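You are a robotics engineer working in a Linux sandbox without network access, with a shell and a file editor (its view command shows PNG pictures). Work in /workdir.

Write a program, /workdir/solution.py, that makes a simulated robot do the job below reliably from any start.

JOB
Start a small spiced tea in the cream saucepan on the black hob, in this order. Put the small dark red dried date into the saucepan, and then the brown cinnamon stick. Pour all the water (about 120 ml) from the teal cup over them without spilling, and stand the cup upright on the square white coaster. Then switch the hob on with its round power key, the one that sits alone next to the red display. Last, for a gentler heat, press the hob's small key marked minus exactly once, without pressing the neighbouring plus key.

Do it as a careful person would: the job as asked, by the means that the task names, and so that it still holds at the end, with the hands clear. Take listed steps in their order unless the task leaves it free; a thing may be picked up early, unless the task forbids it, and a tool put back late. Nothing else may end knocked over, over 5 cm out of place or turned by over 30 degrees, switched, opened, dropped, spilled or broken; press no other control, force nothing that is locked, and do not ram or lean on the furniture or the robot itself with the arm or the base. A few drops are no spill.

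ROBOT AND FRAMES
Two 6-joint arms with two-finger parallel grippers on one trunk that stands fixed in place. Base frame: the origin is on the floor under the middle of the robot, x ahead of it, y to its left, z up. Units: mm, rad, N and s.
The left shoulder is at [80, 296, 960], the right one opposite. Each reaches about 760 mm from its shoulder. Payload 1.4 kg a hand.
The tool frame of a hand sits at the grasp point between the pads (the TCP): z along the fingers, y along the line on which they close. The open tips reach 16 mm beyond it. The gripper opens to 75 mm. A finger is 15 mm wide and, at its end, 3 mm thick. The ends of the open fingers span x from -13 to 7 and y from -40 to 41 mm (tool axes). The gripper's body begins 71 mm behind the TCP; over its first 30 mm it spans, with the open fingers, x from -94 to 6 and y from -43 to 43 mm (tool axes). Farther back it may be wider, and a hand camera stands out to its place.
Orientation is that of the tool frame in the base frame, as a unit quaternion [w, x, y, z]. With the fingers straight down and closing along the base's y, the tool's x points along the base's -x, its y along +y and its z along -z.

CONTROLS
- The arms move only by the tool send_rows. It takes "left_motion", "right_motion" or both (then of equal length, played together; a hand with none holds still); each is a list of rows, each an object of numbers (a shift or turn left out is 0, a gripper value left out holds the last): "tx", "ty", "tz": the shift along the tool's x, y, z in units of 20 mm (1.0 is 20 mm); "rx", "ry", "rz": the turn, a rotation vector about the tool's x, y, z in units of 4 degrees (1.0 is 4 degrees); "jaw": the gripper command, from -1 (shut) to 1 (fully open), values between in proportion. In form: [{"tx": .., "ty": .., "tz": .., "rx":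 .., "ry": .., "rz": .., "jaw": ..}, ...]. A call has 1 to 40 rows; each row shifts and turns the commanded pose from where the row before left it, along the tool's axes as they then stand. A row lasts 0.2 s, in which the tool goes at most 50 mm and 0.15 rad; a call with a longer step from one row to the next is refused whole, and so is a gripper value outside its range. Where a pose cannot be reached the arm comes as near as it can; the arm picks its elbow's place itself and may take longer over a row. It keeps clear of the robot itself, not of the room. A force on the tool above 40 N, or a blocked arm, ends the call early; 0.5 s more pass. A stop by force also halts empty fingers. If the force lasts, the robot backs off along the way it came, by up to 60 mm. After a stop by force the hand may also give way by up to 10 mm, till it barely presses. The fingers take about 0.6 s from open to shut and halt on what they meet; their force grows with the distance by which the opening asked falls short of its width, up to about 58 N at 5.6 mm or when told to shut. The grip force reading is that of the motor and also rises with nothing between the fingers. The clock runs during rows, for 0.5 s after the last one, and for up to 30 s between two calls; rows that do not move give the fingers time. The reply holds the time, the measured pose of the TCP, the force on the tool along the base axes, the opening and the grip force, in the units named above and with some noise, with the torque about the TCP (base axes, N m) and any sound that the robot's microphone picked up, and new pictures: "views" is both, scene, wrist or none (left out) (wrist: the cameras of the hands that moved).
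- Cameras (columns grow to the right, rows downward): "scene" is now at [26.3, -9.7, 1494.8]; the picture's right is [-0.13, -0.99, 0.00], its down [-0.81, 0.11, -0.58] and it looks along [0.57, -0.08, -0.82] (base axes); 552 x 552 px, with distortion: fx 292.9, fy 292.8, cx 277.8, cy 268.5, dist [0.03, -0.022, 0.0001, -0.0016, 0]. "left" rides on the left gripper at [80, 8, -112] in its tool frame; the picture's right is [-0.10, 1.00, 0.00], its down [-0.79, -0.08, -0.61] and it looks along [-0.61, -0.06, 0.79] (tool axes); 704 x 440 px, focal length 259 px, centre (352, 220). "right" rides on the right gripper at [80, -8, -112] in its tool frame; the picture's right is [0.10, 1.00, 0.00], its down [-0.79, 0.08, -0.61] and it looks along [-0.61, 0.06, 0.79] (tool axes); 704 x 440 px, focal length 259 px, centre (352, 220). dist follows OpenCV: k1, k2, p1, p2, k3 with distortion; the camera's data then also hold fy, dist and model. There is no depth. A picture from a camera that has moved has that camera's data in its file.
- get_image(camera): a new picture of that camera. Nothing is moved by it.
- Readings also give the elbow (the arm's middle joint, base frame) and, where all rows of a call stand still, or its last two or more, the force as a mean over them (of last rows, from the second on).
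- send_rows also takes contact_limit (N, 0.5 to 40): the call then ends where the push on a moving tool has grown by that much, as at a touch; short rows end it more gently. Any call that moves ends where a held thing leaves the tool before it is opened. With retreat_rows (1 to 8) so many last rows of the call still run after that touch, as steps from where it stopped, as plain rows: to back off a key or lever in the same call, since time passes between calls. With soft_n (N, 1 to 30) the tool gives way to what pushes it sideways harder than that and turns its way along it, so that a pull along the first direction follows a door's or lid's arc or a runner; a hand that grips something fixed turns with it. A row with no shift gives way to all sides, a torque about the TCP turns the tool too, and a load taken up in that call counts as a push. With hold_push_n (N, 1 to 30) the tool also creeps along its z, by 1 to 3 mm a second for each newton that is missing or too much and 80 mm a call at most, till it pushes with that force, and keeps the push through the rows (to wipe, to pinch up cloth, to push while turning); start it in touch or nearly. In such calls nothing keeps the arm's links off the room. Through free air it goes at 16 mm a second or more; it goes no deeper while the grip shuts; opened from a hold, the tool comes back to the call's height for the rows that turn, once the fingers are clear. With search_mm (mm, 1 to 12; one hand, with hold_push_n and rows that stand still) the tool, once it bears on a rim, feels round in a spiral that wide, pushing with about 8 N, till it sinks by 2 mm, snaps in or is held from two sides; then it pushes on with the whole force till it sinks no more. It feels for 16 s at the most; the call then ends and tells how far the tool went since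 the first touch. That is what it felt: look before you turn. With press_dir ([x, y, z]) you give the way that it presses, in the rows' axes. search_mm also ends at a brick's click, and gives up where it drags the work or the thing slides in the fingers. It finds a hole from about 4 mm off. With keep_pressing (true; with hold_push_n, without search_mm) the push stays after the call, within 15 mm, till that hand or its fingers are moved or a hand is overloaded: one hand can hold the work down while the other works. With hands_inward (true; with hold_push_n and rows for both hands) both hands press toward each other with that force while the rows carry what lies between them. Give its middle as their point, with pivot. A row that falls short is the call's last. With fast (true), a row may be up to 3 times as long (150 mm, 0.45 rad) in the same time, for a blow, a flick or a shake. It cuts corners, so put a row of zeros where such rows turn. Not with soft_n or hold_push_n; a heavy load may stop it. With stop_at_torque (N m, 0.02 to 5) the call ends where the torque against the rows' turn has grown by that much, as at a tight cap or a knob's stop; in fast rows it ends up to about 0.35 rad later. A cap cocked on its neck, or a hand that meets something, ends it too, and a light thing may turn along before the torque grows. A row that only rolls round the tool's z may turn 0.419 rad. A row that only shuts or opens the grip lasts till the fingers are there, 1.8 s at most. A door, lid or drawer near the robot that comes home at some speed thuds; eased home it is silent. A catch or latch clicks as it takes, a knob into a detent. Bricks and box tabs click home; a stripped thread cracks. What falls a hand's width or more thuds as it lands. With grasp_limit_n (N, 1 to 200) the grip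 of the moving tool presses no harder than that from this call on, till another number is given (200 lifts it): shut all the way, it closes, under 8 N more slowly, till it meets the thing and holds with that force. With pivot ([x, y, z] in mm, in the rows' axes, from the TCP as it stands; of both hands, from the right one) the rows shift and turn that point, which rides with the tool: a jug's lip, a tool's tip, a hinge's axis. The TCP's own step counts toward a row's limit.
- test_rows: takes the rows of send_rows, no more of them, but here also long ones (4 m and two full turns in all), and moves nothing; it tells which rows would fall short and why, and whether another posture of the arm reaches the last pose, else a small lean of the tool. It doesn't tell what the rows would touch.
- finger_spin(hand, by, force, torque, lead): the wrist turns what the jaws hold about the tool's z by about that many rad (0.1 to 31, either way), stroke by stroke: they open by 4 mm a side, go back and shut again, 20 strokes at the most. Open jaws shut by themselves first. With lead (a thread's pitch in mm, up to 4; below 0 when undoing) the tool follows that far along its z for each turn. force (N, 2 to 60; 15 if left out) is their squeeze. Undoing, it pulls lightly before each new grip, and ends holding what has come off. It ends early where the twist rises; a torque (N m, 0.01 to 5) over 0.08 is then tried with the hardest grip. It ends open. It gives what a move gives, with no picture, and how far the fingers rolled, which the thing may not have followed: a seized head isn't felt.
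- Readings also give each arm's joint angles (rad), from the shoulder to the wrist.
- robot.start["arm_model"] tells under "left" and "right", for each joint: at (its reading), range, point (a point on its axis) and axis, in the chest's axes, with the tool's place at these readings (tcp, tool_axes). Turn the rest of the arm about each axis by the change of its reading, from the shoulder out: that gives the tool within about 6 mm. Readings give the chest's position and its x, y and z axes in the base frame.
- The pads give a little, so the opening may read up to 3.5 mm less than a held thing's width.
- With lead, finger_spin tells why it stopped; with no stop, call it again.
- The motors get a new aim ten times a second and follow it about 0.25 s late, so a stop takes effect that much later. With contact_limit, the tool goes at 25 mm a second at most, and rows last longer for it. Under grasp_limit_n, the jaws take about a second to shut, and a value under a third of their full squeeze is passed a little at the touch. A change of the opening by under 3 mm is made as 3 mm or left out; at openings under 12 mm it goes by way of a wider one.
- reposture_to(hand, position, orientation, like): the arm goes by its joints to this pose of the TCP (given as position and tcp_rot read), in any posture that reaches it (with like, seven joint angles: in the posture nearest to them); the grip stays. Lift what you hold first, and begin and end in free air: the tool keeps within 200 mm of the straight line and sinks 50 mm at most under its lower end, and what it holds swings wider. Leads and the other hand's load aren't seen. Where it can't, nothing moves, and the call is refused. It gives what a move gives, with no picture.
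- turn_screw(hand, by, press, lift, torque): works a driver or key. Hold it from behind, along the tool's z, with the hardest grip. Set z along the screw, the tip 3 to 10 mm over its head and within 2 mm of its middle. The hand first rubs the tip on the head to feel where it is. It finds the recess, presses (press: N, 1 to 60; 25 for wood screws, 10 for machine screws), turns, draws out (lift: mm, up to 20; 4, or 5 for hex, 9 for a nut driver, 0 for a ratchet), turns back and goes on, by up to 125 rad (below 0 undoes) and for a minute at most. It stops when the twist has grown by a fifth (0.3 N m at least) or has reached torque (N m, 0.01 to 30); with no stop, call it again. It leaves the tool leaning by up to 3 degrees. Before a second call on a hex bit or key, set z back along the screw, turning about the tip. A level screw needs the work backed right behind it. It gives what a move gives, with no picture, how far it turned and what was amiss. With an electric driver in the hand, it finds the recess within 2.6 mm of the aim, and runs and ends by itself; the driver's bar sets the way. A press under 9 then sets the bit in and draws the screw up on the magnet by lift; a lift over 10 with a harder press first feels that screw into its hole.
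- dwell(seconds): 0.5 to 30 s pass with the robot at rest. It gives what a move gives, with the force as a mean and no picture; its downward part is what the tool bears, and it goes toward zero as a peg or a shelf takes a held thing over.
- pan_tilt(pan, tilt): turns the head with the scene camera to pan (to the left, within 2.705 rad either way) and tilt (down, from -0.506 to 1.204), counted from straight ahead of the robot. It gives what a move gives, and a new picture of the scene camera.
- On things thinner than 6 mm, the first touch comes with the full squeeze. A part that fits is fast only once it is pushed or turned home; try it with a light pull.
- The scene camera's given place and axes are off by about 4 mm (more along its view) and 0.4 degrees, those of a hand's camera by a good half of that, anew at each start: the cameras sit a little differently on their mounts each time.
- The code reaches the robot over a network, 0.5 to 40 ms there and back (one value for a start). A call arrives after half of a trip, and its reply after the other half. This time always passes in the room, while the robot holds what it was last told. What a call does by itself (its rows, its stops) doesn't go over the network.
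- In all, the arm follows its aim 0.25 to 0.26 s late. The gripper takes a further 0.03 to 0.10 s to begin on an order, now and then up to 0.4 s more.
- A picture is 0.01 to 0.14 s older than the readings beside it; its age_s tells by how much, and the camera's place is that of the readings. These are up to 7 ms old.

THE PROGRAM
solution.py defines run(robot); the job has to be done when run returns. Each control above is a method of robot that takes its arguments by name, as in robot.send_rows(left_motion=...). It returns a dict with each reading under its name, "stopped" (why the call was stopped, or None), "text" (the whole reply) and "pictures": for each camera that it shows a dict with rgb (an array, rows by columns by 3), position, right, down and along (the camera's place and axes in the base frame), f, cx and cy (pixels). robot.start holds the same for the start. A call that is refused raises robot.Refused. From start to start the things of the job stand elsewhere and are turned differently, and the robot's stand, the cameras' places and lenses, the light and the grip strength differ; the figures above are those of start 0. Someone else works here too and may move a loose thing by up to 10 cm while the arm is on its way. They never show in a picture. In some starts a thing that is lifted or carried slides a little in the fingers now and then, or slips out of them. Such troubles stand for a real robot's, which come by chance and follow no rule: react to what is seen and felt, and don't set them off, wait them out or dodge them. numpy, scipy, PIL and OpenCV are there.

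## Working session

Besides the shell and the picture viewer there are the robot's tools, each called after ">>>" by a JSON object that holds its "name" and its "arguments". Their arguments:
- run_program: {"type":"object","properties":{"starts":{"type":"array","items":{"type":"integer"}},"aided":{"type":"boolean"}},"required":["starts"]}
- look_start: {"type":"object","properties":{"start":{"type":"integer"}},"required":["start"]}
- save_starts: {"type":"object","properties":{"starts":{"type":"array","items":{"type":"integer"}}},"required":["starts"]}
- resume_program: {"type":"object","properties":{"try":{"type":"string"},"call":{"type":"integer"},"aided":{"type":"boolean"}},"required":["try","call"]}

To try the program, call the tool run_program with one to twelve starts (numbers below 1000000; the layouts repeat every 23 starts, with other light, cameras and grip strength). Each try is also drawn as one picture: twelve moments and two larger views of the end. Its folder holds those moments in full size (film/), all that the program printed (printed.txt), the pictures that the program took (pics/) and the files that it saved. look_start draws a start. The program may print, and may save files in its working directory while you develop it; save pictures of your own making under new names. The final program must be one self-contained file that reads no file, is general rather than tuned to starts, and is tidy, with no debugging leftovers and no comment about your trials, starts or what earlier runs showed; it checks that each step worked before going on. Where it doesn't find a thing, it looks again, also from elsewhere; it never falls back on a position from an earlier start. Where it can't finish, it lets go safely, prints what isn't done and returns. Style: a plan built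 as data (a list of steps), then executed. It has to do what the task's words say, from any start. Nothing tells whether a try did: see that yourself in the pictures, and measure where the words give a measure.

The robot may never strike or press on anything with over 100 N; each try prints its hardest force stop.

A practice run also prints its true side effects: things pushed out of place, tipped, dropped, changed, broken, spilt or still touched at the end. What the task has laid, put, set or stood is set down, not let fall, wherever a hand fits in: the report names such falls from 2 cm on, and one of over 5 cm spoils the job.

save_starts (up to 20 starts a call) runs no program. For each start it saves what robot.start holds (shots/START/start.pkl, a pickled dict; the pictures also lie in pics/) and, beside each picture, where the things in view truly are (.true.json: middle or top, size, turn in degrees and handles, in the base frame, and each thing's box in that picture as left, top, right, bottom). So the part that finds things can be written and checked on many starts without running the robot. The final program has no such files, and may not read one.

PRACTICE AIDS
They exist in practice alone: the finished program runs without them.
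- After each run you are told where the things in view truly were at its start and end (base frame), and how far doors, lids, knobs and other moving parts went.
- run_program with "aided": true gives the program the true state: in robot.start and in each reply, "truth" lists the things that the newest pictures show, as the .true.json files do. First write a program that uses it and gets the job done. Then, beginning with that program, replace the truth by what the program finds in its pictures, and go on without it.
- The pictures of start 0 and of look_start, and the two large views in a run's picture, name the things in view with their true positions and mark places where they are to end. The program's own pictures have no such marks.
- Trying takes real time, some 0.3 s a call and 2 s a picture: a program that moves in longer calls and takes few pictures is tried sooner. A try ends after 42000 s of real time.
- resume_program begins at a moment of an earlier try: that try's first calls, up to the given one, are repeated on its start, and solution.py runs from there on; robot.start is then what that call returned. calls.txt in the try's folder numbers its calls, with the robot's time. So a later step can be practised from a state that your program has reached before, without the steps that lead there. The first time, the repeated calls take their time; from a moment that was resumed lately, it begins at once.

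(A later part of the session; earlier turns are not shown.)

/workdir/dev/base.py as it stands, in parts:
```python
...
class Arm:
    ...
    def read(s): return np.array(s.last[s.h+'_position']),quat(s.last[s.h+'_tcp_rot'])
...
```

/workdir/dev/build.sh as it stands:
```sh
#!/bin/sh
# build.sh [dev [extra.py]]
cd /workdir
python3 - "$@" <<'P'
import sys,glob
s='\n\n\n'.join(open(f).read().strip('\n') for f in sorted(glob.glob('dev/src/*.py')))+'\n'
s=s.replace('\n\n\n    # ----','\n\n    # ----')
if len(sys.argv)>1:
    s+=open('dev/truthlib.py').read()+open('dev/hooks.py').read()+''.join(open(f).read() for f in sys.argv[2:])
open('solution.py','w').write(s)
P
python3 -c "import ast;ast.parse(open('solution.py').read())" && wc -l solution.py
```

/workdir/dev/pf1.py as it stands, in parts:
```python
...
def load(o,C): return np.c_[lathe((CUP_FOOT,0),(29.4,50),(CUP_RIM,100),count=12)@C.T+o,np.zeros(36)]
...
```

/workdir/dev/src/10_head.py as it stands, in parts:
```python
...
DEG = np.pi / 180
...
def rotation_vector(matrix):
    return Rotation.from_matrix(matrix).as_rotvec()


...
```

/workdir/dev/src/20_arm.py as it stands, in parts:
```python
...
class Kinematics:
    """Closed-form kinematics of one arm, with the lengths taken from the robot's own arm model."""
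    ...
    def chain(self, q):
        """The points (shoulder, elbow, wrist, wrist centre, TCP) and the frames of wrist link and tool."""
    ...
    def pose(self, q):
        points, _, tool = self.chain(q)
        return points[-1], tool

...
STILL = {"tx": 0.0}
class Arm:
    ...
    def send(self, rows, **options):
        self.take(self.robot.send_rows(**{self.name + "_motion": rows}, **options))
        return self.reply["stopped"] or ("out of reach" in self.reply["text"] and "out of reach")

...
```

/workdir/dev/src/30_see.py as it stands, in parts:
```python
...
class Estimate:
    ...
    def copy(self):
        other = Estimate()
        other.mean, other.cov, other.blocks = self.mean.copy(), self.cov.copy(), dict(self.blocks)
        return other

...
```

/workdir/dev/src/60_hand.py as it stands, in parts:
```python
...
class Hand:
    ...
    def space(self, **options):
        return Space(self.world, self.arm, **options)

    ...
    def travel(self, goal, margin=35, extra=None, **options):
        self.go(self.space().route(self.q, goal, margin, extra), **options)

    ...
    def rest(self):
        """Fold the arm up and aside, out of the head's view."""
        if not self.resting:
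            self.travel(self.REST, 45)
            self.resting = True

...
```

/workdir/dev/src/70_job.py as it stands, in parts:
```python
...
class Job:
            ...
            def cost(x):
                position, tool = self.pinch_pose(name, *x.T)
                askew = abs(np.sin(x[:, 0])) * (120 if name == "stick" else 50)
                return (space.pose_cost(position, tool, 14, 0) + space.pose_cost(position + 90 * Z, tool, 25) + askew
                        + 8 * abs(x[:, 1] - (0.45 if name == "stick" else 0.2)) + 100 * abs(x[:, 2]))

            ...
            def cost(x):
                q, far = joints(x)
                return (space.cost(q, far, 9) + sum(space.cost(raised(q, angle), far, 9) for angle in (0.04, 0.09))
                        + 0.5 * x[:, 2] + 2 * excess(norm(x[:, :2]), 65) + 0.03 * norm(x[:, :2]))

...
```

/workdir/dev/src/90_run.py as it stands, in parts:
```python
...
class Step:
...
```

View /workdir/view/m.jpg

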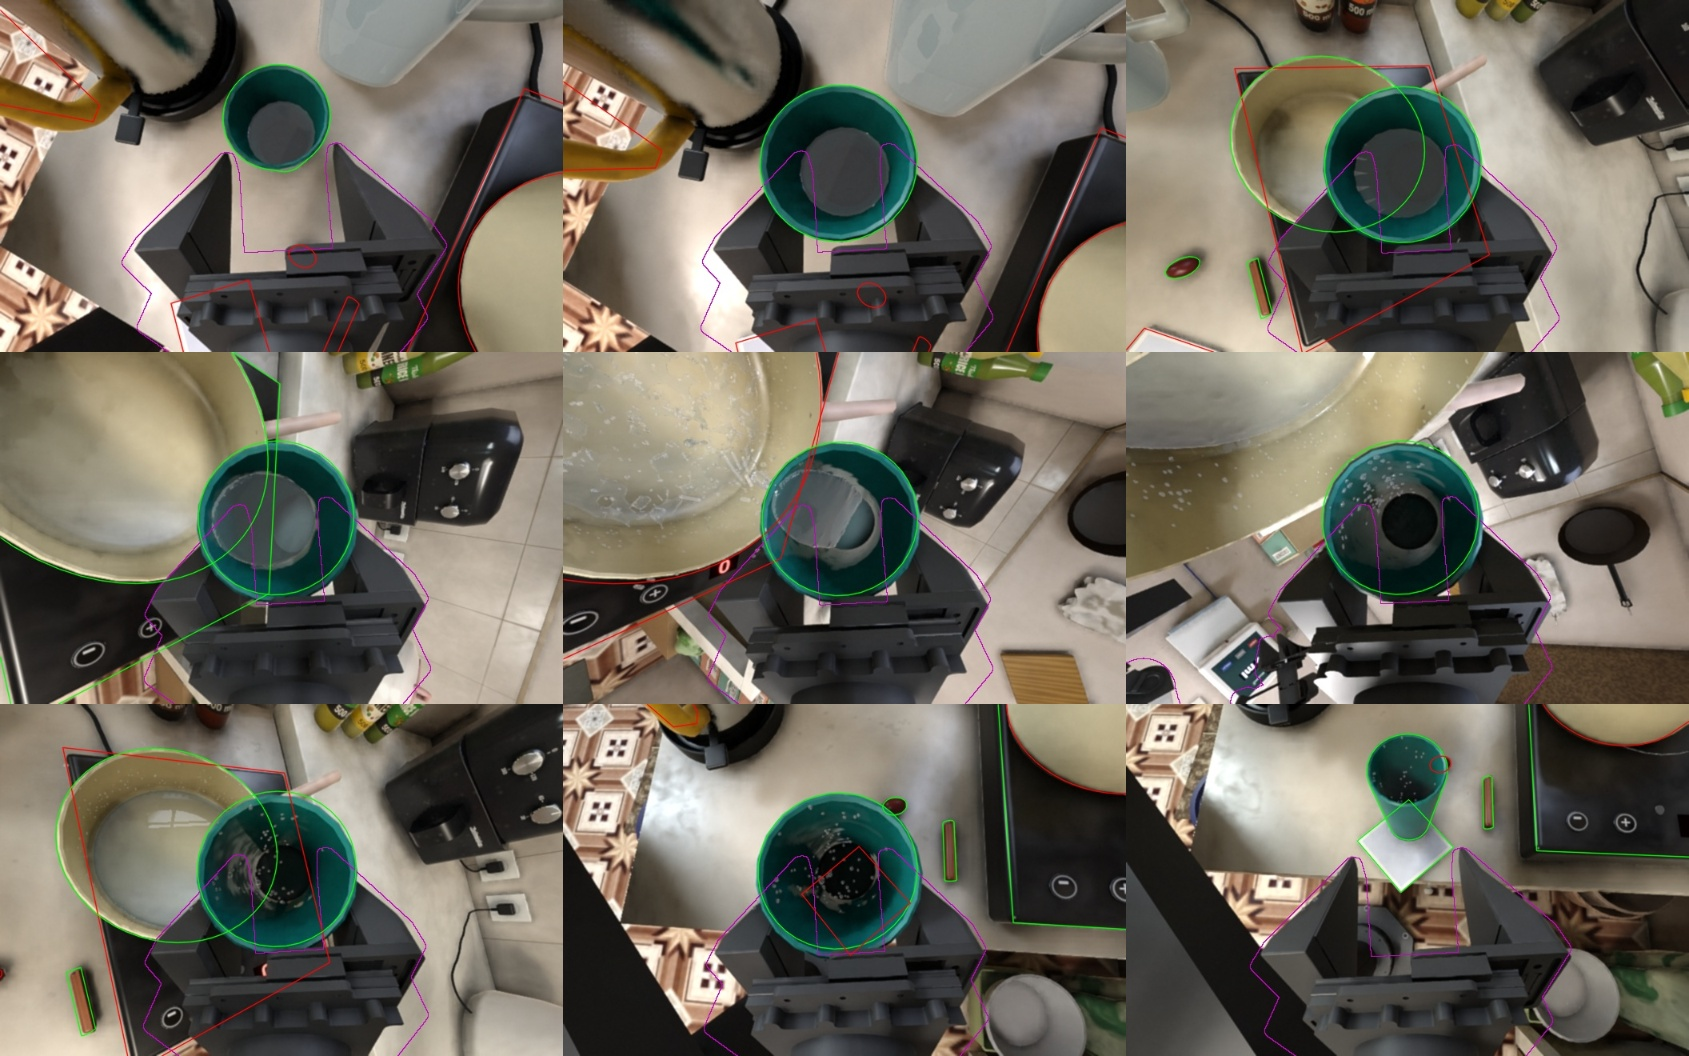

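```bash
cd /workdir && python3 - <<'P'
import pickle,numpy as np
np.set_printoptions(linewidth=200,suppress=True,precision=2)
R=pickle.load(open('runs/008_start10/rec.pkl','rb'))
D=180/np.pi
for r in R:
    if r['arm']!='left': continue
    a=r['aims']; last=a[-1]-(a[-2] if len(a)>1 else r['aim0'])
    f=lambda v,n=2:' '.join('%5.*f'%(n,x) for x in v)
    print('e',f((a[-1]-r['q1'])*D),'| dq',f((r['q1']-r['q0'])*D,1),'| last',f(last*D,1),'| q',f(r['q1'][1:4],1),r['held'] or '')
P
cat dev/fric.py | head -40; ls runs/*
```

```text
e  0.00 -0.19 -0.11 -0.17  0.11  0.00 | dq   0.0 -26.0   0.1   0.2  -0.1   0.0 | last   0.0  -5.1   0.0   0.0   0.0   0.0 | q   0.0   1.6   1.0 
e  0.17 -0.16  0.31  0.26  0.11  0.05 | dq -81.3 -20.5   0.7   8.7  -0.3 -12.1 | last  -6.7   0.0   0.0   0.0   0.0   0.0 | q  -0.4   1.6   1.2 
e -0.11  0.46 -0.02 -0.15 -0.26 -0.07 | dq  89.2  47.4 -35.5  11.3  -6.8  41.7 | last   4.7   2.5  -1.8   0.6  -0.4   2.2 | q   0.5   1.0   1.4 
e  0.32 -0.70  0.21 -0.44  0.54 -0.02 | dq  10.7  -0.5   1.7  -2.2  10.4 -81.8 | last   0.9  -0.0   0.1  -0.1   0.8  -6.2 | q   0.5   1.1   1.4 
e  0.06  0.56 -0.25  0.25  0.64 -0.46 | dq   5.7  28.9   6.6  -2.8  33.5 -20.3 | last   0.6   3.2   0.6  -0.2   3.7  -2.3 | q   1.0   1.2   1.3 
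e -0.26 -1.04  0.36 -0.29  0.50 -0.14 | dq  -4.3  -0.4   7.3  -9.4   1.3  -5.3 | last  -1.4  -0.3   2.6  -3.3   0.4  -1.7 | q   1.0   1.3   1.1 
e -0.13 -0.57  0.78 -0.60  0.82 -0.18 | dq  -1.0   0.0   2.1  -3.4   0.2  -1.1 | last  -0.5   0.2   1.2  -1.8   0.3  -0.6 | q   1.0   1.3   1.1 
e -0.18  0.46  0.63 -0.42  0.71 -0.32 | dq  -3.2   1.5   5.4  -9.5   1.2  -4.2 | last  -0.8   0.4   1.3  -2.3   0.3  -1.1 | q   1.0   1.4   0.9 
e -0.06 -1.28 -0.80  1.36  1.29  0.02 | dq  -0.1  -5.1  -0.8   5.8  -0.6  -0.3 | last   0.0  -1.3  -0.3   1.7   0.0  -0.0 | q   0.9   1.4   1.0 cup
e  0.04  0.30 -1.17 -1.00  0.73 -0.25 | dq  13.2  13.2 -46.6 -18.3  -3.2 -36.7 | last   1.0   1.3  -1.4  -2.4  -0.5  -0.6 | q   1.1   0.6   0.7 cup
e -0.29 -2.06  0.14 -1.90  0.14 -0.07 | dq  -1.8  -0.1   4.1  -9.2  -4.7   9.9 | last  -0.2  -0.4   1.0  -1.5  -0.8   1.5 | q   1.1   0.7   0.5 cup
e  0.01 -2.06 -0.23 -1.49  0.48 -0.28 | dq   0.0  -2.2   0.7  -1.3  -0.9  -1.3 | last   0.3  -2.2   0.3  -0.9  -0.6  -1.5 | q   1.1   0.7   0.5 cup
e -0.04  0.07 -1.09 -0.95  1.30  0.23 | dq   0.3   0.1  -0.8   0.9   0.5   1.0 | last   0.3   2.2  -1.7   1.5   1.3   1.5 | q   1.1   0.7   0.5 cup
e -0.10 -0.63  0.23 -1.97  0.94 -0.58 | dq  -0.3   2.6  -1.0  -0.1   0.6  -0.2 | last  -0.4   1.9   0.3  -1.1   0.3  -1.0 | q   1.1   0.7   0.5 cup
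e -0.37 -1.82 -0.35 -2.03  0.14 -0.23 | dq  -2.9  -6.9  13.3 -12.4 -12.8  14.6 | last  -0.3  -0.5   0.9  -0.9  -1.2   1.2 | q   1.0   0.9   0.3 cup
e -0.18 -2.04  0.51 -2.16  0.04  0.08 | dq  -6.3  -5.0   7.1  -8.4 -19.4  14.3 | last  -0.6  -0.4   0.7  -0.7  -1.8   1.2 | q   0.9   1.0   0.2 cup
e -0.23  0.39 -0.29 -1.04 -0.55  0.16 | dq  -8.2  -1.4   3.2  -7.0 -25.6  13.5 | last  -0.6   0.2  -0.1  -0.3  -1.9   0.9 | q   0.9   1.1   0.0 cup
e -0.33  0.50 -0.77 -0.12 -0.82  0.20 | dq  -6.1   8.6  -7.5   0.7 -20.1   8.7 | last  -0.6   0.8  -1.0   0.0  -2.0   0.9 | q   1.1   0.9   0.1 cup
e  0.19 -0.10  0.93 -0.66  0.55 -0.50 | dq  24.4   5.4 -20.7  32.4  79.5 -56.1 | last   0.5   0.9  -2.1   2.9   1.9  -3.2 | q   1.2   0.6   0.6 cup
e  0.03 -1.11  0.33  0.72  0.72  0.34 | dq  19.9 -19.2  57.0  28.8   8.0  46.5 | last   1.5  -1.3   5.0   2.9   0.3   5.1 | q   0.8   1.6   1.1 cup
e  0.02  0.23  0.01 -0.26  0.93 -0.15 | dq   0.2   6.4  -1.7  -6.5   0.5   0.5 | last   0.1   1.7  -0.3  -1.7   0.2   0.0 | q   0.9   1.5   1.0 cup
e -0.05 -0.05  0.57 -0.33  0.85 -0.52 | dq   0.1   0.5   1.4  -0.1   0.3  -1.0 | last  -0.0   0.2   2.0  -0.2   0.2  -1.4 | q   0.9   1.6   1.0 cup
e -0.13 -1.21 -0.00 -0.11  0.29  0.03 | dq  -0.2  -0.3  -1.1  -0.3   0.0   0.6 | last  -0.2  -1.5  -1.7  -0.1  -0.6   1.2 | q   0.9   1.5   1.0 cup
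e -0.18  1.14  0.44 -0.55 -0.37 -0.16 | dq   0.1   1.2   0.8  -2.0   0.1  -0.2 | last   0.0   1.0   0.4  -0.8  -0.2  -0.1 | q   1.0   1.6   1.0 cup
e -0.02  0.47 -0.07  0.10 -0.44  0.05 | dq   8.7  -1.3 -16.2  24.1  -3.9  10.7 | last   0.9   0.2  -2.1   2.6  -0.4   1.1 | q   0.9   1.3   1.4 
import sys; sys.path.insert(0,'dev')
from vis0 import *
for d in sys.argv[1:]:
    st,log,T=load(d)
    for h in('left','right'):
        k=Kin(st['arm_model'][h],np.array([0,0,960.])); qp=None; A=[]
        for e in log:
            if e['hand']!=h: continue
            q=np.array(e['reply'][h+'_joint angles'])[[0,1,3,4,5,6]]; qc,_=k.ik(e['p'],e['R'],q)
            if qp is not None: A.append(np.r_[qc-qp,np.degrees(q-qc)])
            qp=qc
        A=np.array(A); o=''
        for j in range(6):
            a=A[A[:,j]>0.03,6+j]; b=A[A[:,j]<-0.03,6+j]; o+=' | %5.2f~%.2f %5.2f~%.2f'%(a.mean(),a.std(),b.mean(),b.std())
        print(d[-7:],h[0],o)
runs/003_start3:
calls.txt
film
film.png
log.pkl
pics
printed.txt
solution.py

runs/004_start10:
calls.txt
film
film.png
log.pkl
pics
printed.txt
solution.py

runs/005_start1:
calls.txt
film
film.png
log.pkl
pics
printed.txt
solution.py

runs/005_start22:
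calls.txt
film
film.png
log.pkl
pics
printed.txt
solution.py

runs/005_start3:
calls.txt
film
film.png
log.pkl
pics
printed.txt
solution.py

runs/006_start0:
calls.txt
film
film.png
log.txt
pics
printed.txt
solution.py

runs/007_start0:
calls.txt
film
film.png
log.txt
pics
printed.txt
solution.py
v01.jpg
v02.jpg
v03.jpg
v04.jpg
v05.jpg
v06.jpg
v07.jpg
v08.jpg
v09.jpg
v10.jpg
v11.jpg
v12.jpg
v13.jpg
v14.jpg
v15.jpg
v16.jpg

runs/008_start10:
calls.txt
film
film.png
log.txt
pics
printed.txt
rec.pkl
solution.py
v01.jpg
v02.jpg
v03.jpg
v04.jpg
v05.jpg
v06.jpg
v07.jpg
v08.jpg
v09.jpg
v10.jpg
v11.jpg
v12.jpg
v13.jpg
v14.jpg
v15.jpg
v16.jpg
v17.jpg
v18.jpg
v19.jpg
v20.jpg
```

```bash
cd /workdir && cat > dev/x_fric.py <<'P'
def _fr(job):
    out=[]; rnd=np.random.default_rng(int(job.robot.start['right_position'][0]*10)%1000)
    for hand in job.hands:
        a=hand.arm; sp=hand.space(); n=0
        def raw(aims,still=1):
            rows=a.rows(np.vstack([a.aim,aims])); st=a.send(rows+[STILL]*still); a.aim=np.array(aims)[-1]; return st
        while n<14:
            q=rnd.uniform([-.9,0,.5,0,.6,-1.9],[.9,1.2,1.9,1.5,2.4,1.9]); p,R=a.kin.pose(q)
            if sp.cost(q[None],np.zeros(1),70,230)[0]>1 or p[0]<250 or p[0]>720 or abs(p[1])>450 or p[2]>1250: continue
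            try: hand.travel(q,50)
            except Again as e: print(e); continue
            n+=1; c=a.aim.copy(); s=rnd.choice([-1,1],6)
            for k,d in enumerate([-2.5*s,2.5*s,-2.5*s]):
                q0=a.q.copy(); st=raw(np.linspace(a.aim,c+d*DEG,6)[1:]); out.append(dict(arm=a.name,kind='big%d'%k,aim=a.aim,q=a.q,q0=q0,s=np.sign(d),st=st,F=a.reply[a.name+'_ft_force']))
            if n%5==0:
                q0=a.q.copy(); a.send([STILL]*10); out.append(dict(arm=a.name,kind='wait',aim=a.aim,q=a.q,q0=q0,s=-s))
                for k in range(8):
                    q0=a.q.copy(); raw([a.aim+0.5*DEG*s]); out.append(dict(arm=a.name,kind='step%d'%k,aim=a.aim,q=a.q,q0=q0,s=s))
            a.sag=a.aim-a.q-a.FRICTION*a.way
        hand.rest()
    _pk.dump(out,open('fric.pkl','wb'))
PLAN=PLAN[:1]+[Step('f',_fr)]
P
dev/build.sh dev dev/x_fric.py
```

```text
1605 solution.py
```

>>> {"name": "run_program", "arguments": {"starts": [10,1,3], "aided": true}}

```text
start 10: the program ran to its end; ended at 315 s after 157 calls; force stops 0; side effects: none; picture: runs/009_start10/film.png
truly, at the start (base frame, mm): dried jujube middle [460.0, 114.0, 749.0], turned 52.0 degrees; saucepan middle [726.0, 3.0, 832.0], turned -25.0 degrees; cinnamon quill middle [469.0, 30.0, 746.0], turned -44.0 degrees; tooth mug middle [481.0, 231.0, 790.0], turned 2.0 degrees; blank coaster middle [350.0, 63.0, 742.0], turned -92.0 degrees; hob power key middle [636.0, -198.0, 788.0], slid to -0.0 (shut 0.0, open 2.0); hob minus key middle [495.0, -57.0, 788.0], slid to -0.0 (shut 0.0, open 2.0); hob plus key middle [530.0, -92.0, 788.0], slid to -0.0 (shut 0.0, open 2.0); kettle switch middle [339.0, 294.0, 778.0], turned to 0.0 degrees (shut 0.0, open 14.0);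 electric kettle middle [378.0, 360.0, 848.0], turned -120.0 degrees; kettle lid middle [390.0, 381.0, 944.0], turned to -0.0 degrees (shut 0.0, open 82.0); kettle base middle [392.0, 385.0, 751.0], turned -120.0 degrees; water jug middle [635.0, 298.0, 860.0], turned -45.0 degrees; chopstick middle [385.0, 223.0, 607.0], turned 45.0 degrees; chopstick middle [400.0, 209.0, 607.0], turned 45.0 degrees; chopstick middle [371.0, 237.0, 607.0], turned 45.0 degrees
truly, at the end (base frame, mm): dried jujube middle [460.0, 114.0, 749.0], turned 52.0 degrees; saucepan middle [726.0, 3.0, 832.0], turned -25.0 degrees; cinnamon quill middle [469.0, 30.0, 746.0], turned -44.0 degrees; tooth mug middle [481.0, 231.0, 790.0], turned 2.0 degrees; blank coaster middle [350.0, 63.0, 742.0], turned -92.0 degrees; hob power key middle [636.0, -198.0, 788.0], slid to -0.0 (shut 0.0, open 2.0); hob minus key middle [495.0, -57.0, 788.0], slid to -0.0 (shut 0.0, open 2.0); hob plus key middle [530.0, -92.0, 788.0], slid to -0.0 (shut 0.0, open 2.0); kettle lid middle [390.0, 381.0, 944.0], turned to -0.0 degrees (shut 0.0, open 82.0); electric kettle middle [378.0, 360.0, 848.0], turned -120.0 degrees
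truly, parts that move: hob power key slides from 0 (shut) to 2 (open) mm: -0 at the start, -0 to -0 on the way, -0 at the end; hob minus key slides from 0 (shut) to 2 (open) mm: -0 at the start, -0 to -0 on the way, -0 at the end; hob plus key slides from 0 (shut) to 2 (open) mm: -0 at the start, -0 to -0 on the way, -0 at the end; kettle switch turns from 0 (shut) to 14 (open) degrees: 0 at the start, 0 to 0 on the way, 0 at the end; kettle lid turns from 0 (shut) to 82 (open) degrees: -0 at the start, -0 to -0 on the way, -0 at the end; kitchen desk cutlery tray slides from 0 (shut) to 257 (open) mm: -0 at the start, -0 to -0 on the way, -0 at the end; air fryer timer dial turns from 0 (shut) to 270 (open) degrees: 0 at the start, 0 to 0 on the way, 0 at the end; air fryer temperature dial turns from 0 (shut) to 270 (open) degrees: 0 at the start, 0 to 0 on the way, 0 at the end
The tea is started.
cpu 3 s, looks 2

start 1: the program ran to its end; ended at 325 s after 157 calls; force stops 0; side effects: none; picture: runs/009_start1/film.png
truly, at the start (base frame, mm): dried jujube middle [463.0, 91.0, 749.0], turned -62.0 degrees; saucepan middle [726.0, 3.0, 832.0], turned -25.0 degrees; cinnamon quill middle [420.0, -1.0, 746.0], turned 138.0 degrees; tooth mug middle [511.0, 209.0, 790.0], turned 107.0 degrees; blank coaster middle [269.0, 160.0, 742.0], turned -55.0 degrees; hob power key middle [636.0, -198.0, 788.0], slid to -0.0 (shut 0.0, open 2.0); hob minus key middle [495.0, -57.0, 788.0], slid to -0.0 (shut 0.0, open 2.0); hob plus key middle [530.0, -92.0, 788.0], slid to -0.0 (shut 0.0, open 2.0); kettle switch middle [339.0, 294.0, 778.0], turned to 0.0 degrees (shut 0.0, open 14.0); electric kettle middle [378.0, 360.0, 848.0], turned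 -120.0 degrees; kettle lid middle [390.0, 381.0, 944.0], turned to -0.0 degrees (shut 0.0, open 82.0); kettle base middle [392.0, 385.0, 751.0], turned -120.0 degrees; water jug middle [635.0, 298.0, 860.0], turned -45.0 degrees; chopstick middle [414.0, 194.0, 607.0], turned 45.0 degrees; chopstick middle [428.0, 180.0, 607.0], turned 45.0 degrees; chopstick middle [442.0, 166.0, 607.0], turned 45.0 degrees
truly, at the end (base frame, mm): dried jujube middle [463.0, 91.0, 749.0], turned -62.0 degrees; saucepan middle [726.0, 3.0, 832.0], turned -25.0 degrees; cinnamon quill middle [420.0, -1.0, 746.0], turned 138.0 degrees; tooth mug middle [511.0, 209.0, 790.0], turned 107.0 degrees; blank coaster middle [269.0, 160.0, 742.0], turned -55.0 degrees; hob power key middle [636.0, -198.0, 788.0], slid to -0.0 (shut 0.0, open 2.0); hob minus key middle [495.0, -57.0, 788.0], slid to -0.0 (shut 0.0, open 2.0); hob plus key middle [530.0, -92.0, 788.0], slid to -0.0 (shut 0.0, open 2.0); kettle lid middle [390.0, 381.0, 944.0], turned to -0.0 degrees (shut 0.0, open 82.0); electric kettle middle [378.0, 360.0, 848.0], turned -120.0 degrees; kettle switch middle [339.0, 294.0, 778.0], turned to 0.0 degrees (shut 0.0, open 14.0); kettle base middle [392.0, 385.0, 751.0], turned -120.0 degrees
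truly, parts that move: hob power key slides from 0 (shut) to 2 (open) mm: -0 at the start, -0 to -0 on the way, -0 at the end; hob minus key slides from 0 (shut) to 2 (open) mm: -0 at the start, -0 to -0 on the way, -0 at the end; hob plus key slides from 0 (shut) to 2 (open) mm: -0 at the start, -0 to -0 on the way, -0 at the end; kettle switch turns from 0 (shut) to 14 (open) degrees: 0 at the start, 0 to 0 on the way, 0 at the end; kettle lid turns from 0 (shut) to 82 (open) degrees: -0 at the start, -0 to -0 on the way, -0 at the end; kitchen desk cutlery tray slides from 0 (shut) to 257 (open) mm: -0 at the start, -0 to -0 on the way, -0 at the end; air fryer timer dial turns from 0 (shut) to 270 (open) degrees: 0 at the start, 0 to 0 on the way, 0 at the end; air fryer temperature dial turns from 0 (shut) to 270 (open) degrees: 0 at the start, 0 to 0 on the way, 0 at the end
The tea is started.
cpu 2 s, looks 2

start 3: the program ran to its end; ended at 326 s after 157 calls; force stops 0; side effects: none; picture: runs/009_start3/film.png
truly, at the start (base frame, mm): dried jujube middle [532.0, 86.0, 749.0], turned -19.0 degrees; saucepan middle [726.0, 3.0, 832.0], turned -25.0 degrees; cinnamon quill middle [373.0, 53.0, 746.0], turned 114.0 degrees; tooth mug middle [483.0, 163.0, 790.0], turned 84.0 degrees; blank coaster middle [308.0, 125.0, 742.0], turned -168.0 degrees; hob power key middle [636.0, -198.0, 788.0], slid to -0.0 (shut 0.0, open 2.0); hob minus key middle [495.0, -57.0, 788.0], slid to -0.0 (shut 0.0, open 2.0); hob plus key middle [530.0, -92.0, 788.0], slid to -0.0 (shut 0.0, open 2.0); kettle switch middle [339.0, 294.0, 778.0], turned to 0.0 degrees (shut 0.0, open 14.0); electric kettle middle [378.0, 360.0, 848.0], turned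 -120.0 degrees; kettle lid middle [390.0, 381.0, 944.0], turned to -0.0 degrees (shut 0.0, open 82.0); kettle base middle [392.0, 385.0, 751.0], turned -120.0 degrees; water jug middle [635.0, 298.0, 860.0], turned -45.0 degrees; chopstick middle [400.0, 209.0, 607.0], turned 45.0 degrees; chopstick middle [414.0, 194.0, 607.0], turned 45.0 degrees; chopstick middle [428.0, 180.0, 607.0], turned 45.0 degrees
truly, at the end (base frame, mm): dried jujube middle [532.0, 86.0, 749.0], turned -19.0 degrees; saucepan middle [726.0, 3.0, 832.0], turned -25.0 degrees; cinnamon quill middle [373.0, 53.0, 746.0], turned 114.0 degrees; tooth mug middle [483.0, 163.0, 790.0], turned 84.0 degrees; blank coaster middle [308.0, 125.0, 742.0], turned -168.0 degrees; hob power key middle [636.0, -198.0, 788.0], slid to -0.0 (shut 0.0, open 2.0); hob minus key middle [495.0, -57.0, 788.0], slid to -0.0 (shut 0.0, open 2.0); hob plus key middle [530.0, -92.0, 788.0], slid to -0.0 (shut 0.0, open 2.0); kettle lid middle [390.0, 381.0, 944.0], turned to -0.0 degrees (shut 0.0, open 82.0); electric kettle middle [378.0, 360.0, 848.0], turned -120.0 degrees
truly, parts that move: hob power key slides from 0 (shut) to 2 (open) mm: -0 at the start, -0 to -0 on the way, -0 at the end; hob minus key slides from 0 (shut) to 2 (open) mm: -0 at the start, -0 to -0 on the way, -0 at the end; hob plus key slides from 0 (shut) to 2 (open) mm: -0 at the start, -0 to -0 on the way, -0 at the end; kettle switch turns from 0 (shut) to 14 (open) degrees: 0 at the start, 0 to 0 on the way, 0 at the end; kettle lid turns from 0 (shut) to 82 (open) degrees: -0 at the start, -0 to -0 on the way, -0 at the end; kitchen desk cutlery tray slides from 0 (shut) to 257 (open) mm: -0 at the start, -0 to -0 on the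 way, -0 at the end; air fryer timer dial turns from 0 (shut) to 270 (open) degrees: 0 at the start, 0 to 0 on the way, 0 at the end; air fryer temperature dial turns from 0 (shut) to 270 (open) degrees: 0 at the start, 0 to 0 on the way, 0 at the end
The tea is started.
cpu 2 s, looks 2
```

```bash
cd /workdir && ls runs | tail -5 && cat > dev/fr2.py <<'P'
import pickle,numpy as np,sys
from lib import *
np.set_printoptions(linewidth=200,suppress=True,precision=2)
D=180/np.pi
O=pickle.load(open('../runs/009_start10/fric.pkl','rb'))
f=lambda v,n=2:' '.join('%5.*f'%(n,x) for x in v)
k=0
for r in O:
    if r['kind'] in('wait',) or r['kind'].startswith('step'):
        k+=1
        if k<19: print(r['kind'].ljust(6),'e',f((r['aim']-r['q'])*D),'| dq*s',f((r['q']-r['q0'])*D*r['s']),'| q',f(r['q'][1:4],1))
P
cd dev && head -30 lib.py && python3 fr2.py
```

```text
007_start0
008_start10
009_start1
009_start10
009_start3
import sys,json,pickle,time,types,glob,os,numpy as np
for _f in sorted(glob.glob('/workdir/dev/src/*.py')): exec(compile(open(_f).read(),os.path.basename(_f),'exec'),globals())
exec(open('/workdir/dev/truthlib.py').read())
class Replay:
    def __init__(s,start): s.start=start; s.reply=start
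    def send_rows(s,**k): return s.reply
def overlay(view,scale=1):
    w=view.world; im=np.ascontiguousarray(np.clip(view.picture.image*[170,160,142],0,255).astype(np.uint8)[...,::-1]); cam=view.camera()
    im[view.robot_mask>0]=im[view.robot_mask>0]//2+np.uint8([60,0,60])
    im=cv2.resize(im,None,fx=scale,fy=scale,interpolation=cv2.INTER_CUBIC); f=lambda p:np.round(((p+.5)*scale-.5)*8).astype(np.int32)
    for n in w.heights:
        P=w.placed(n,KINDS[n].shape if n in KINDS else corners((-145,145),(-175,175),(48,)))
        if cam.depth(P).min()>10: cv2.polylines(im,[f(hull(cam.project(P)))],True,(0,255,0) if n in w.seen else (0,0,255),1,cv2.LINE_AA,3)
    for s in view.edge_sightings(w.est,3):
        for p in s.pixels: cv2.circle(im,f(p).tolist(),10,(255,0,255),-1,cv2.LINE_AA,3)
    return imTraceback (most recent call last):
  File "/workdir/dev/fr2.py", line 2, in <module>
    from lib import *
  File "/workdir/dev/lib.py", line 2, in <module>
    for _f in sorted(glob.glob('/workdir/dev/src/*.py')): exec(compile(open(_f).read(),os.path.basename(_f),'exec'),globals())
                                                               ~~~~~~~^^^^^^^^^^^^^^^^^^^^^^^^^^^^^^^^^^^^^^^^^^^^^
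  File "80_cup.py", line 3
    def standing_pose(self, name, heading, origin, frame):
IndentationError: unexpected indent
```

```bash
cd /workdir/dev && python3 - <<'P'
s=open('lib.py').read()
s=s.replace("for _f in sorted(glob.glob('/workdir/dev/src/*.py')): exec(compile(open(_f).read(),os.path.basename(_f),'exec'),globals())",
"open('/tmp/_src.py','w').write('\\n\\n\\n'.join(open(f).read().strip('\\n') for f in sorted(glob.glob('/workdir/dev/src/*.py')))+'\\n')\nexec(compile(open('/tmp/_src.py').read(),'/tmp/_src.py','exec'),globals())")
open('lib.py','w').write(s)
P
python3 fr2.py
```

```text
wait   e  0.11 -0.42  0.26 -0.66 -0.30 -0.66 | dq*s  0.00 -0.00  0.00  0.11 -0.00 -0.00 | q   0.0   1.7   0.3
step0  e -0.21 -0.04 -0.24 -0.16 -0.03 -0.04 | dq*s  0.17  0.11 -0.00  0.00  0.23 -0.11 | q   0.0   1.7   0.3
step1  e -0.20  0.46 -0.74  0.22  0.30  0.34 | dq*s  0.52  0.00 -0.00  0.11  0.17  0.11 | q   0.0   1.7   0.3
step2  e -0.18  0.56 -0.83  0.44  0.28  0.39 | dq*s  0.52  0.40  0.40  0.29  0.52  0.46 | q   0.0   1.7   0.3
step3  e -0.28  0.55 -0.93  0.71  0.15  0.48 | dq*s  0.40  0.52  0.40  0.23  0.63  0.40 | q   0.0   1.7   0.3
step4  e -0.21  0.65 -0.63  0.40  0.37  0.18 | dq*s  0.57  0.40  0.80  0.80  0.29  0.80 | q   0.0   1.6   0.3
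step5  e -0.19  0.57 -0.44  0.22  0.29  0.28 | dq*s  0.52  0.57  0.69  0.69  0.57  0.40 | q   0.1   1.6   0.3
step6  e -0.18  0.44 -0.14 -0.09  0.39  0.38 | dq*s  0.52  0.63  0.80  0.80  0.40  0.40 | q   0.1   1.6   0.4
step7  e -0.28  0.54 -0.64  0.41  0.21  0.48 | dq*s  0.40  0.40 -0.00  0.00  0.69  0.40 | q   0.1   1.6   0.4
wait   e  0.04  0.78  0.09  0.60  0.18  0.28 | dq*s  0.00  0.00  0.00  0.00  0.00  0.00 | q   0.7   0.9   0.4
step0  e -0.17  0.28  0.10 -0.30 -0.20 -0.11 | dq*s  0.29 -0.00  0.52 -0.40  0.11  0.11 | q   0.7   0.9   0.4
step1  e -0.27 -0.22  0.12 -0.40 -0.25 -0.21 | dq*s  0.40 -0.00  0.52  0.40  0.46  0.40 | q   0.7   0.9   0.4
step2  e -0.37 -0.72  0.19 -0.61 -0.52 -0.42 | dq*s  0.40 -0.00  0.57  0.29  0.23  0.29 | q   0.7   0.9   0.4
step3  e -0.35 -1.05 -0.08 -0.71 -0.44 -0.17 | dq*s  0.52  0.17  0.23  0.40  0.57  0.74 | q   0.7   0.8   0.4
step4  e -0.22 -0.63  0.22 -0.69 -0.43 -0.27 | dq*s  0.63  0.92  0.80  0.52  0.52  0.40 | q   0.7   0.8   0.4
step5  e -0.26 -1.13  0.18 -0.73 -0.24 -0.03 | dq*s  0.46 -0.00  0.46  0.46  0.69  0.74 | q   0.7   0.8   0.4
step6  e -0.25 -0.94  0.20 -0.72 -0.51 -0.30 | dq*s  0.52  0.69  0.52  0.52  0.23  0.23 | q   0.7   0.8   0.4
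step7  e -0.12 -0.81  0.10 -0.70 -0.44 -0.28 | dq*s  0.63  0.63  0.40  0.52  0.57  0.52 | q   0.6   0.8   0.4
```

```bash
cd /workdir/dev && cat > fr2.py <<'P'
import pickle,numpy as np,sys
from lib import *
np.set_printoptions(linewidth=200,suppress=True,precision=2)
D=180/np.pi
st=pickle.load(open('../shots/0/start.pkl','rb')); kin=Kinematics(st['arm_model']['left'],np.array([0,0,960.]))
def levers(q,off):
    def h(q):
        P,_,T=kin.chain(q); return np.array([P[1][2],P[2][2],(P[4]+T@off)[2]])
    return np.array([(h(q+1e-4*e)-h(q))/1e-4 for e in np.eye(6)])   # 6 x 3
for s in (10,1,3):
  O=pickle.load(open(f'../runs/009_start{s}/fric.pkl','rb'))
  for arm in('left','right'):
    A=[r for r in O if r['arm']==arm and r['kind'] in('big1','big2')]
    E=np.array([r['aim']-r['q'] for r in A])*D; S=np.array([r['s'] for r in A]); L=np.array([levers(r['q'],np.array([-35,0,-110.]))[:,2] for r in A])/100
    o=''
    for j in range(6):
        F=np.c_[S[:,j],S[:,j]*abs(L[:,j]),L[:,j],np.ones(len(A))]
        if j==0: F=F[:,[0,3]]
        c=np.linalg.lstsq(F,E[:,j],rcond=None)[0]; o+=' |'+' '.join('%5.2f'%x for x in c)+' ~%.2f'%(E[:,j]-F@c).std()
    print(s,arm[0],o)
print(L.min(0),L.max(0))
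P
python3 fr2.py
```

```text
10 l  | 0.21 -0.05 ~0.41 |-0.47  0.28 -0.11 -0.44 ~0.33 | 0.30 -0.01 -0.21 -0.80 ~0.40 |-0.36  1.10  0.77  0.46 ~0.90 | 0.52 -0.42  0.54  0.21 ~0.39 | 0.22  2.79  0.75 -0.00 ~0.18
10 r  | 0.16 -0.11 ~0.13 |-0.13  0.18  0.11  0.30 ~0.30 |-0.98  0.37  0.18  0.68 ~0.50 | 0.47 -0.03  0.05 -0.11 ~0.31 | 0.26  0.53  0.34 -0.11 ~0.17 | 0.32  0.10 -0.86 -0.04 ~0.14
1 l  | 0.21 -0.09 ~0.13 | 0.39  0.06  0.20  0.92 ~0.39 | 1.03 -0.18 -0.01 -0.60 ~0.78 | 0.59 -0.18 -0.17  0.26 ~0.53 | 0.34  0.19  0.15 -0.05 ~0.15 | 0.17  0.70 -1.04 -0.03 ~0.15
1 r  | 0.22 -0.03 ~0.12 | 0.28  0.09 -0.05 -0.22 ~0.29 |-1.86  0.70  0.38  1.27 ~0.42 |-0.22  0.62 -0.34 -0.51 ~0.36 | 0.31  0.32  0.04 -0.08 ~0.16 | 0.17  0.40  0.33  0.07 ~0.14
3 l  | 0.21 -0.07 ~0.12 | 0.46  0.05 -0.06 -0.14 ~0.18 | 0.09  0.03 -0.08 -0.43 ~0.25 | 0.26  0.22  0.03 -0.08 ~0.20 | 0.27  0.56  0.18 -0.01 ~0.16 | 0.23 -0.43 -0.30 -0.01 ~0.20
3 r  | 0.21 -0.10 ~0.13 | 0.38  0.06  0.27  1.11 ~0.28 | 0.35 -0.04 -0.20 -0.81 ~0.56 | 0.55 -0.17 -0.02 -0.06 ~0.37 | 0.30  0.79  0.11 -0.15 ~0.16 | 0.41 -0.13 -1.77 -0.01 ~0.16
[ 0.   -5.34 -3.64 -1.28 -0.44 -0.09] [ 0.   -2.74 -2.57 -0.29  0.23  0.08]
```

```bash
cd /workdir/dev && cat >> fr2.py <<'P'
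print()
f=lambda v,n=2:' '.join('%5.*f'%(n,x) for x in v)
for s,arm in ((10,'left'),(1,'right')):
    O=pickle.load(open(f'../runs/009_start{s}/fric.pkl','rb'))
    A=[r for r in O if r['arm']==arm and r['kind'] in('big1','big2')]
    for a,b in zip(A[::2],A[1::2]):
        ea,eb=a['aim']-a['q'],b['aim']-b['q']; q=(a['q']+b['q'])/2; m=(ea+eb)/2
        (p,R),(p1,R1)=kin.pose(q),kin.pose(q+m)
        print('half',f((ea-eb)/2*a['s']*D),'| mid',f(m*D),'| cart',f(p1-p,1),f(rotation_vector(R1@R.T)*D,1),'| q',f(q[1:5],1),a['st'] or '',b['st'] or '')
    print()
P
python3 fr2.py | tail -n +9
```

```text
half  0.09  0.49  0.18  0.29  0.27  0.15 | mid  0.01  0.18 -0.41  0.23  0.11  0.04 | cart   0.3   0.2   0.7   0.1  -0.0   0.1 | q   0.2   1.0   1.4   1.5  
half  0.15  0.70  0.15  0.29  0.32  0.24 | mid  0.08 -0.17  0.16 -0.21  0.19  0.05 | cart  -0.3  -0.3   0.9   0.0  -0.2   0.1 | q   0.1   1.7   0.1   0.8  
half  0.15  0.58  0.27  0.21  0.21  0.15 | mid -0.11 -0.20 -0.04  0.08 -0.17 -0.09 | cart  -0.3   0.7   1.7  -0.2  -0.2  -0.1 | q  -0.0   1.8   0.4   0.8  
half  0.18  0.78 -0.14  0.64  0.35  0.29 | mid -0.03 -0.02 -0.44  0.03  0.13  0.15 | cart  -0.1   0.6   3.0  -0.1  -0.5   0.2 | q   0.3   1.1   0.9   2.1  
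half  0.06  0.52  0.41  0.49  0.49  0.55 | mid  0.05  0.10 -0.14 -0.28  0.20 -0.10 | cart   1.0  -0.0   1.5   0.1  -0.3   0.1 | q   0.1   1.6   0.3   1.7  
half -0.05  0.49  0.29  0.12  0.47  0.38 | mid  0.06 -0.23  0.14 -0.36  0.21  0.23 | cart   0.7  -0.2   1.3  -0.0  -0.4   0.2 | q   0.4   1.2   1.1   1.4  
half  0.18  0.49  0.49  0.58  0.21  0.35 | mid  0.06  0.14 -0.30 -0.01  0.11 -0.06 | cart   1.1   0.2   1.1   0.2  -0.2   0.0 | q   0.1   1.7   0.3   0.7  
half  0.21  0.29  0.27  0.01  0.41  0.47 | mid -0.04  0.40 -0.91  0.40 -0.09 -0.18 | cart   0.4   0.2   0.9  -0.1  -0.3  -0.1 | q   0.7   0.5   0.9   0.7  
half  0.12  0.38  0.35  0.55  0.55  0.49 | mid  0.13 -0.03 -0.23  0.09 -0.00  0.16 | cart   0.3  -0.9   1.5  -0.0  -0.1  -0.0 | q   0.1   1.6   0.8   0.9  
half  0.15  0.87  0.04  0.41  0.35  0.29 | mid -0.11 -0.09  0.05  0.20 -0.17 -0.02 | cart  -0.1   1.0  -0.1   0.1   0.1  -0.1 | q   0.7   0.8   0.4   1.1  
half  1.15  1.47  0.21  3.22  1.24  0.55 | mid -1.13  0.61 -0.11 -2.25  1.23 -0.36 | cart   2.9  16.7   3.7   1.0  -1.7   2.1 | q   0.6   1.0   0.4   1.4  
half  0.09  0.44  0.18  0.29  0.49  0.38 | mid  0.03 -0.21  0.25 -0.27 -0.02 -0.00 | cart  -0.4  -0.1   0.1  -0.1  -0.2  -0.0 | q   0.2   1.6   1.2   1.0  
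half  0.24  0.52  0.41  0.24  0.47  0.44 | mid  0.20  0.07 -0.53  0.05  0.15  0.14 | cart   0.1  -1.3   2.0  -0.1  -0.3  -0.1 | q   0.1   1.6   1.1   0.7  
half  0.15  0.84  0.44  0.55  0.41  0.15 | mid  0.13 -0.41  0.66 -0.57  0.21 -0.08 | cart  -0.6  -0.6   1.1   0.1  -0.3   0.0 | q   0.5   0.8   0.8   2.4  

half  0.15  0.61  0.01  0.09  0.32  0.09 | mid  0.13  0.27 -0.18  0.26  0.11  0.16 | cart  -0.3  -0.7  -1.8   0.2   0.2   0.1 | q   0.5   0.8   1.2   1.8  
half  0.15  0.64  0.38  0.15  0.29  0.04 | mid -0.05 -0.13  0.16 -0.13 -0.02  0.04 | cart  -0.1   0.4   0.4  -0.0  -0.1   0.1 | q   0.6   1.2   0.9   0.7  
half  0.18  0.44  0.15  0.21  0.44  0.12 | mid  0.10  0.10  0.20 -0.01  0.09  0.14 | cart   0.2  -0.8  -1.7   0.1   0.2   0.1 | q   0.5   0.6   1.3   2.2  
half  0.15  0.49  0.41  0.35  0.35  0.15 | mid -0.01 -0.08  0.07 -0.36 -0.08  0.06 | cart   0.4  -0.4   1.3  -0.3  -0.3  -0.0 | q   0.1   1.3   0.7   1.2  
half  0.24  0.70 -0.19 -0.36  0.35 -0.05 | mid -0.04 -0.59  0.89 -0.67 -0.02  0.18 | cart  -0.7  -0.1   0.8   0.1  -0.2   0.1 | q   0.5   0.8   1.3   0.7  
half  0.27  0.58  0.52  0.21  0.41  0.32 | mid -0.14  0.28 -0.57 -0.08 -0.23  0.04 | cart   1.8   0.3   1.5  -0.2  -0.3  -0.0 | q   0.5   0.8   1.0   1.4  
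half  0.29  1.01 -0.31 -0.34  0.49  0.21 | mid  0.07  0.25 -0.35 -0.19 -0.02 -0.00 | cart   1.6  -0.4  -0.1   0.0  -0.3  -0.1 | q   0.5   1.3   1.1   0.6  
half  0.15  0.70  0.70  0.72  0.21  0.35 | mid -0.15  0.15 -0.11 -0.27 -0.19 -0.02 | cart   1.1   0.7   0.7  -0.0  -0.2  -0.0 | q   0.1   1.4   0.3   0.9  
half  0.24  0.35  0.27  0.12  0.44  0.09 | mid -0.05  0.03  0.32 -0.54  0.05 -0.08 | cart   0.7   0.5  -1.1   0.1  -0.2   0.0 | q   0.0   1.7   1.0   2.0  
half  0.35  0.78  0.24  0.18  0.49  0.29 | mid -0.06  0.11  0.11 -0.07 -0.07 -0.00 | cart   0.4   0.3  -1.6   0.0   0.2   0.0 | q   0.7   0.7   0.8   2.0  
half  0.24  0.67 -0.25  0.52  0.24  0.27 | mid -0.18 -0.09  0.23 -0.41 -0.15  0.04 | cart   0.6   1.0   0.3  -0.1  -0.3   0.1 | q   0.2   0.8   1.1   2.1  
half  0.21  0.87  0.49  0.15  0.52  0.29 | mid  0.19 -0.30  0.58 -0.85 -0.07  0.27 | cart   1.5  -1.3   0.5   0.1  -0.4  -0.0 | q   0.6   0.8   1.3   0.7  
half  0.29  0.90  0.81  0.52  0.47  0.27 | mid -0.07 -0.09  0.35 -0.53 -0.31  0.11 | cart   0.9  -0.3  -0.5  -0.3  -0.3   0.1 | q   0.3   1.4   1.1   1.3  
half  0.21  0.44  0.27  0.44  0.29  0.15 | mid -0.11  0.04 -0.11 -0.14 -0.31  0.04 | cart   0.9  -0.1   0.8  -0.3  -0.2  -0.1 | q   0.3   1.5   0.4   1.7  
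```

```bash
cd /workdir/dev && cat > fr3.py <<'P'
import pickle,numpy as np,sys
from lib import *
np.set_printoptions(linewidth=200,suppress=True,precision=2)
D=180/np.pi
st=pickle.load(open('../shots/0/start.pkl','rb')); kin=Kinematics(st['arm_model']['left'],np.array([0,0,960.]))
def jac(q):
    p,R=kin.pose(q); P,RR=kin.pose(q+1e-4*np.eye(6))
    return np.c_[(P-p),100*rotation_vector(RR@R.T)].T/1e-4*DEG
def lev(q,off):
    P,T=kin.pose(np.vstack([q,q+1e-4*np.eye(6)])); z=(P+T@off)[:,2]; return (z[1:]-z[0])/1e-2
for s in (10,1,3):
  O=pickle.load(open(f'../runs/009_start{s}/fric.pkl','rb'))
  for arm in('left','right'):
    A=[r for r in O if r['arm']==arm and r['kind'] in('big1','big2')]
    M=[];y=[]
    for r in A:
        J=jac(r['q']); e=(r['aim']-r['q'])*D; L=lev(r['q'],np.array([-35,0,-110.])); s_=r['s']
        if abs(J@e).max()>22: print('out',kin.pose(r['q'])[0].round(),r['q'].round(2),e.round(1),r['F']); continue
        M.append(np.c_[J*s_,J[:,1]*s_[1]*(abs(L[1])-4),J[:,1]*L[1]/4,np.eye(6)[:,:3]]); y.append(J@e)
    M=np.vstack(M); y=np.hstack(y); c=np.linalg.lstsq(M,y,rcond=None)[0]
    print(s,arm[0],c,'res',(y-M@c).reshape(-1,6).std(0))
R=pickle.load(open('../runs/008_start10/rec.pkl','rb'))
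F=np.array([.2,.68,.35,.35,.36,.27])
for r in R:
    if r['held'] and not r['touch']:
        q=r['q1']; dq=(q-r['q0'])*D; a=r['aims']; last=(a[-1]-(a[-3] if len(a)>2 else r['aim0']))*D; e=(a[-1]-q)*D; ok=(abs(dq)>1)&(abs(last)>.5)&(dq*last>0)
        L=lev(q,np.array([-35,0,-110.])); f=F+np.eye(6)[1]*.13*(abs(L[1])-4)
        print(np.where(ok,e-f*np.sign(last),np.nan),lev(q,np.zeros(3)))
P
python3 fr3.py
```

```text
out [ 690.  410. 1155.] [-0.13  0.61  0.92  0.44  1.46 -1.6 ] [-2.3  2.1 -0.3 -5.5  2.5 -0.9] [-15.8, -7.8, -3.0]
10 l [0.14 0.55 0.29 0.36 0.25 0.33 0.11 0.06 0.24 0.   0.8 ] res [0.95 0.78 1.23 0.29 0.39 0.29]
10 r [ 0.18  0.68  0.36  0.4   0.4   0.36  0.11  0.17  0.41  0.6  -0.36] res [0.92 0.79 1.2  0.22 0.37 0.23]
1 l [0.2  0.59 0.3  0.33 0.46 0.1  0.07 0.03 0.45 0.61 1.77] res [0.82 0.82 1.2  0.33 0.31 0.27]
1 r [ 0.22  0.52  0.28  0.17  0.34  0.17  0.24  0.07  0.77 -0.08 -0.49] res [0.84 0.79 1.46 0.31 0.51 0.19]
3 l [ 0.21  0.59  0.3   0.43  0.27  0.27  0.06 -0.05  0.95  0.1   0.87] res [0.68 0.64 1.85 0.38 0.48 0.23]
3 r [0.2  0.56 0.33 0.42 0.36 0.35 0.18 0.12 0.77 0.46 0.5 ] res [0.71 0.67 1.42 0.32 0.46 0.23]
[  nan -0.6    nan  1.01   nan   nan] [ 0.   -3.79 -1.71  0.49  1.35  0.  ]
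[-0.16 -0.59 -0.82 -0.65  1.09  0.02] [ 0.   -6.2  -3.81 -1.29  1.01 -0.2 ]
[  nan   nan -0.21 -1.55  0.5  -0.34] [ 0.   -6.34 -3.94 -1.42  0.87 -0.28]
[  nan -1.15   nan -1.14   nan -0.01] [ 0.   -6.38 -4.03 -1.51  0.81 -0.3 ]
[nan nan nan nan nan nan] [ 0.   -6.36 -4.01 -1.49  0.82 -0.3 ]
[  nan -1.54   nan   nan   nan   nan] [ 0.   -6.37 -3.97 -1.45  0.85 -0.29]
[-0.17 -0.91 -0.7  -1.68  0.5  -0.5 ] [ 0.   -6.46 -4.21 -1.7   0.58 -0.35]
[ 0.02 -1.14  0.16 -1.81  0.4  -0.19] [ 0.   -6.6  -4.48 -1.98  0.2  -0.35]
[-0.03   nan   nan -0.69 -0.19 -0.11] [ 0.   -6.61 -4.53 -2.05 -0.18 -0.28]
[-0.13 -0.41 -0.42   nan -0.46 -0.07] [ 0.   -6.52 -4.22 -1.74 -0.46 -0.19]
[-0.01 -1.01  1.28 -1.01  0.19 -0.23] [ 0.   -6.35 -3.93 -1.42  0.89 -0.26]
[-0.17 -0.49 -0.02  0.37  0.36  0.07] [ 0.   -3.18 -1.25  0.86  1.28 -0.01]
[  nan -0.41  0.36  0.09   nan   nan] [ 0.   -3.3  -1.18  0.81  1.3  -0.02]
[  nan   nan  0.22   nan   nan -0.25] [ 0.   -3.22 -1.09  0.85  1.29 -0.01]
[ nan  nan 0.35  nan  nan  nan] [ 0.   -3.3  -1.17  0.81  1.31 -0.02]
```

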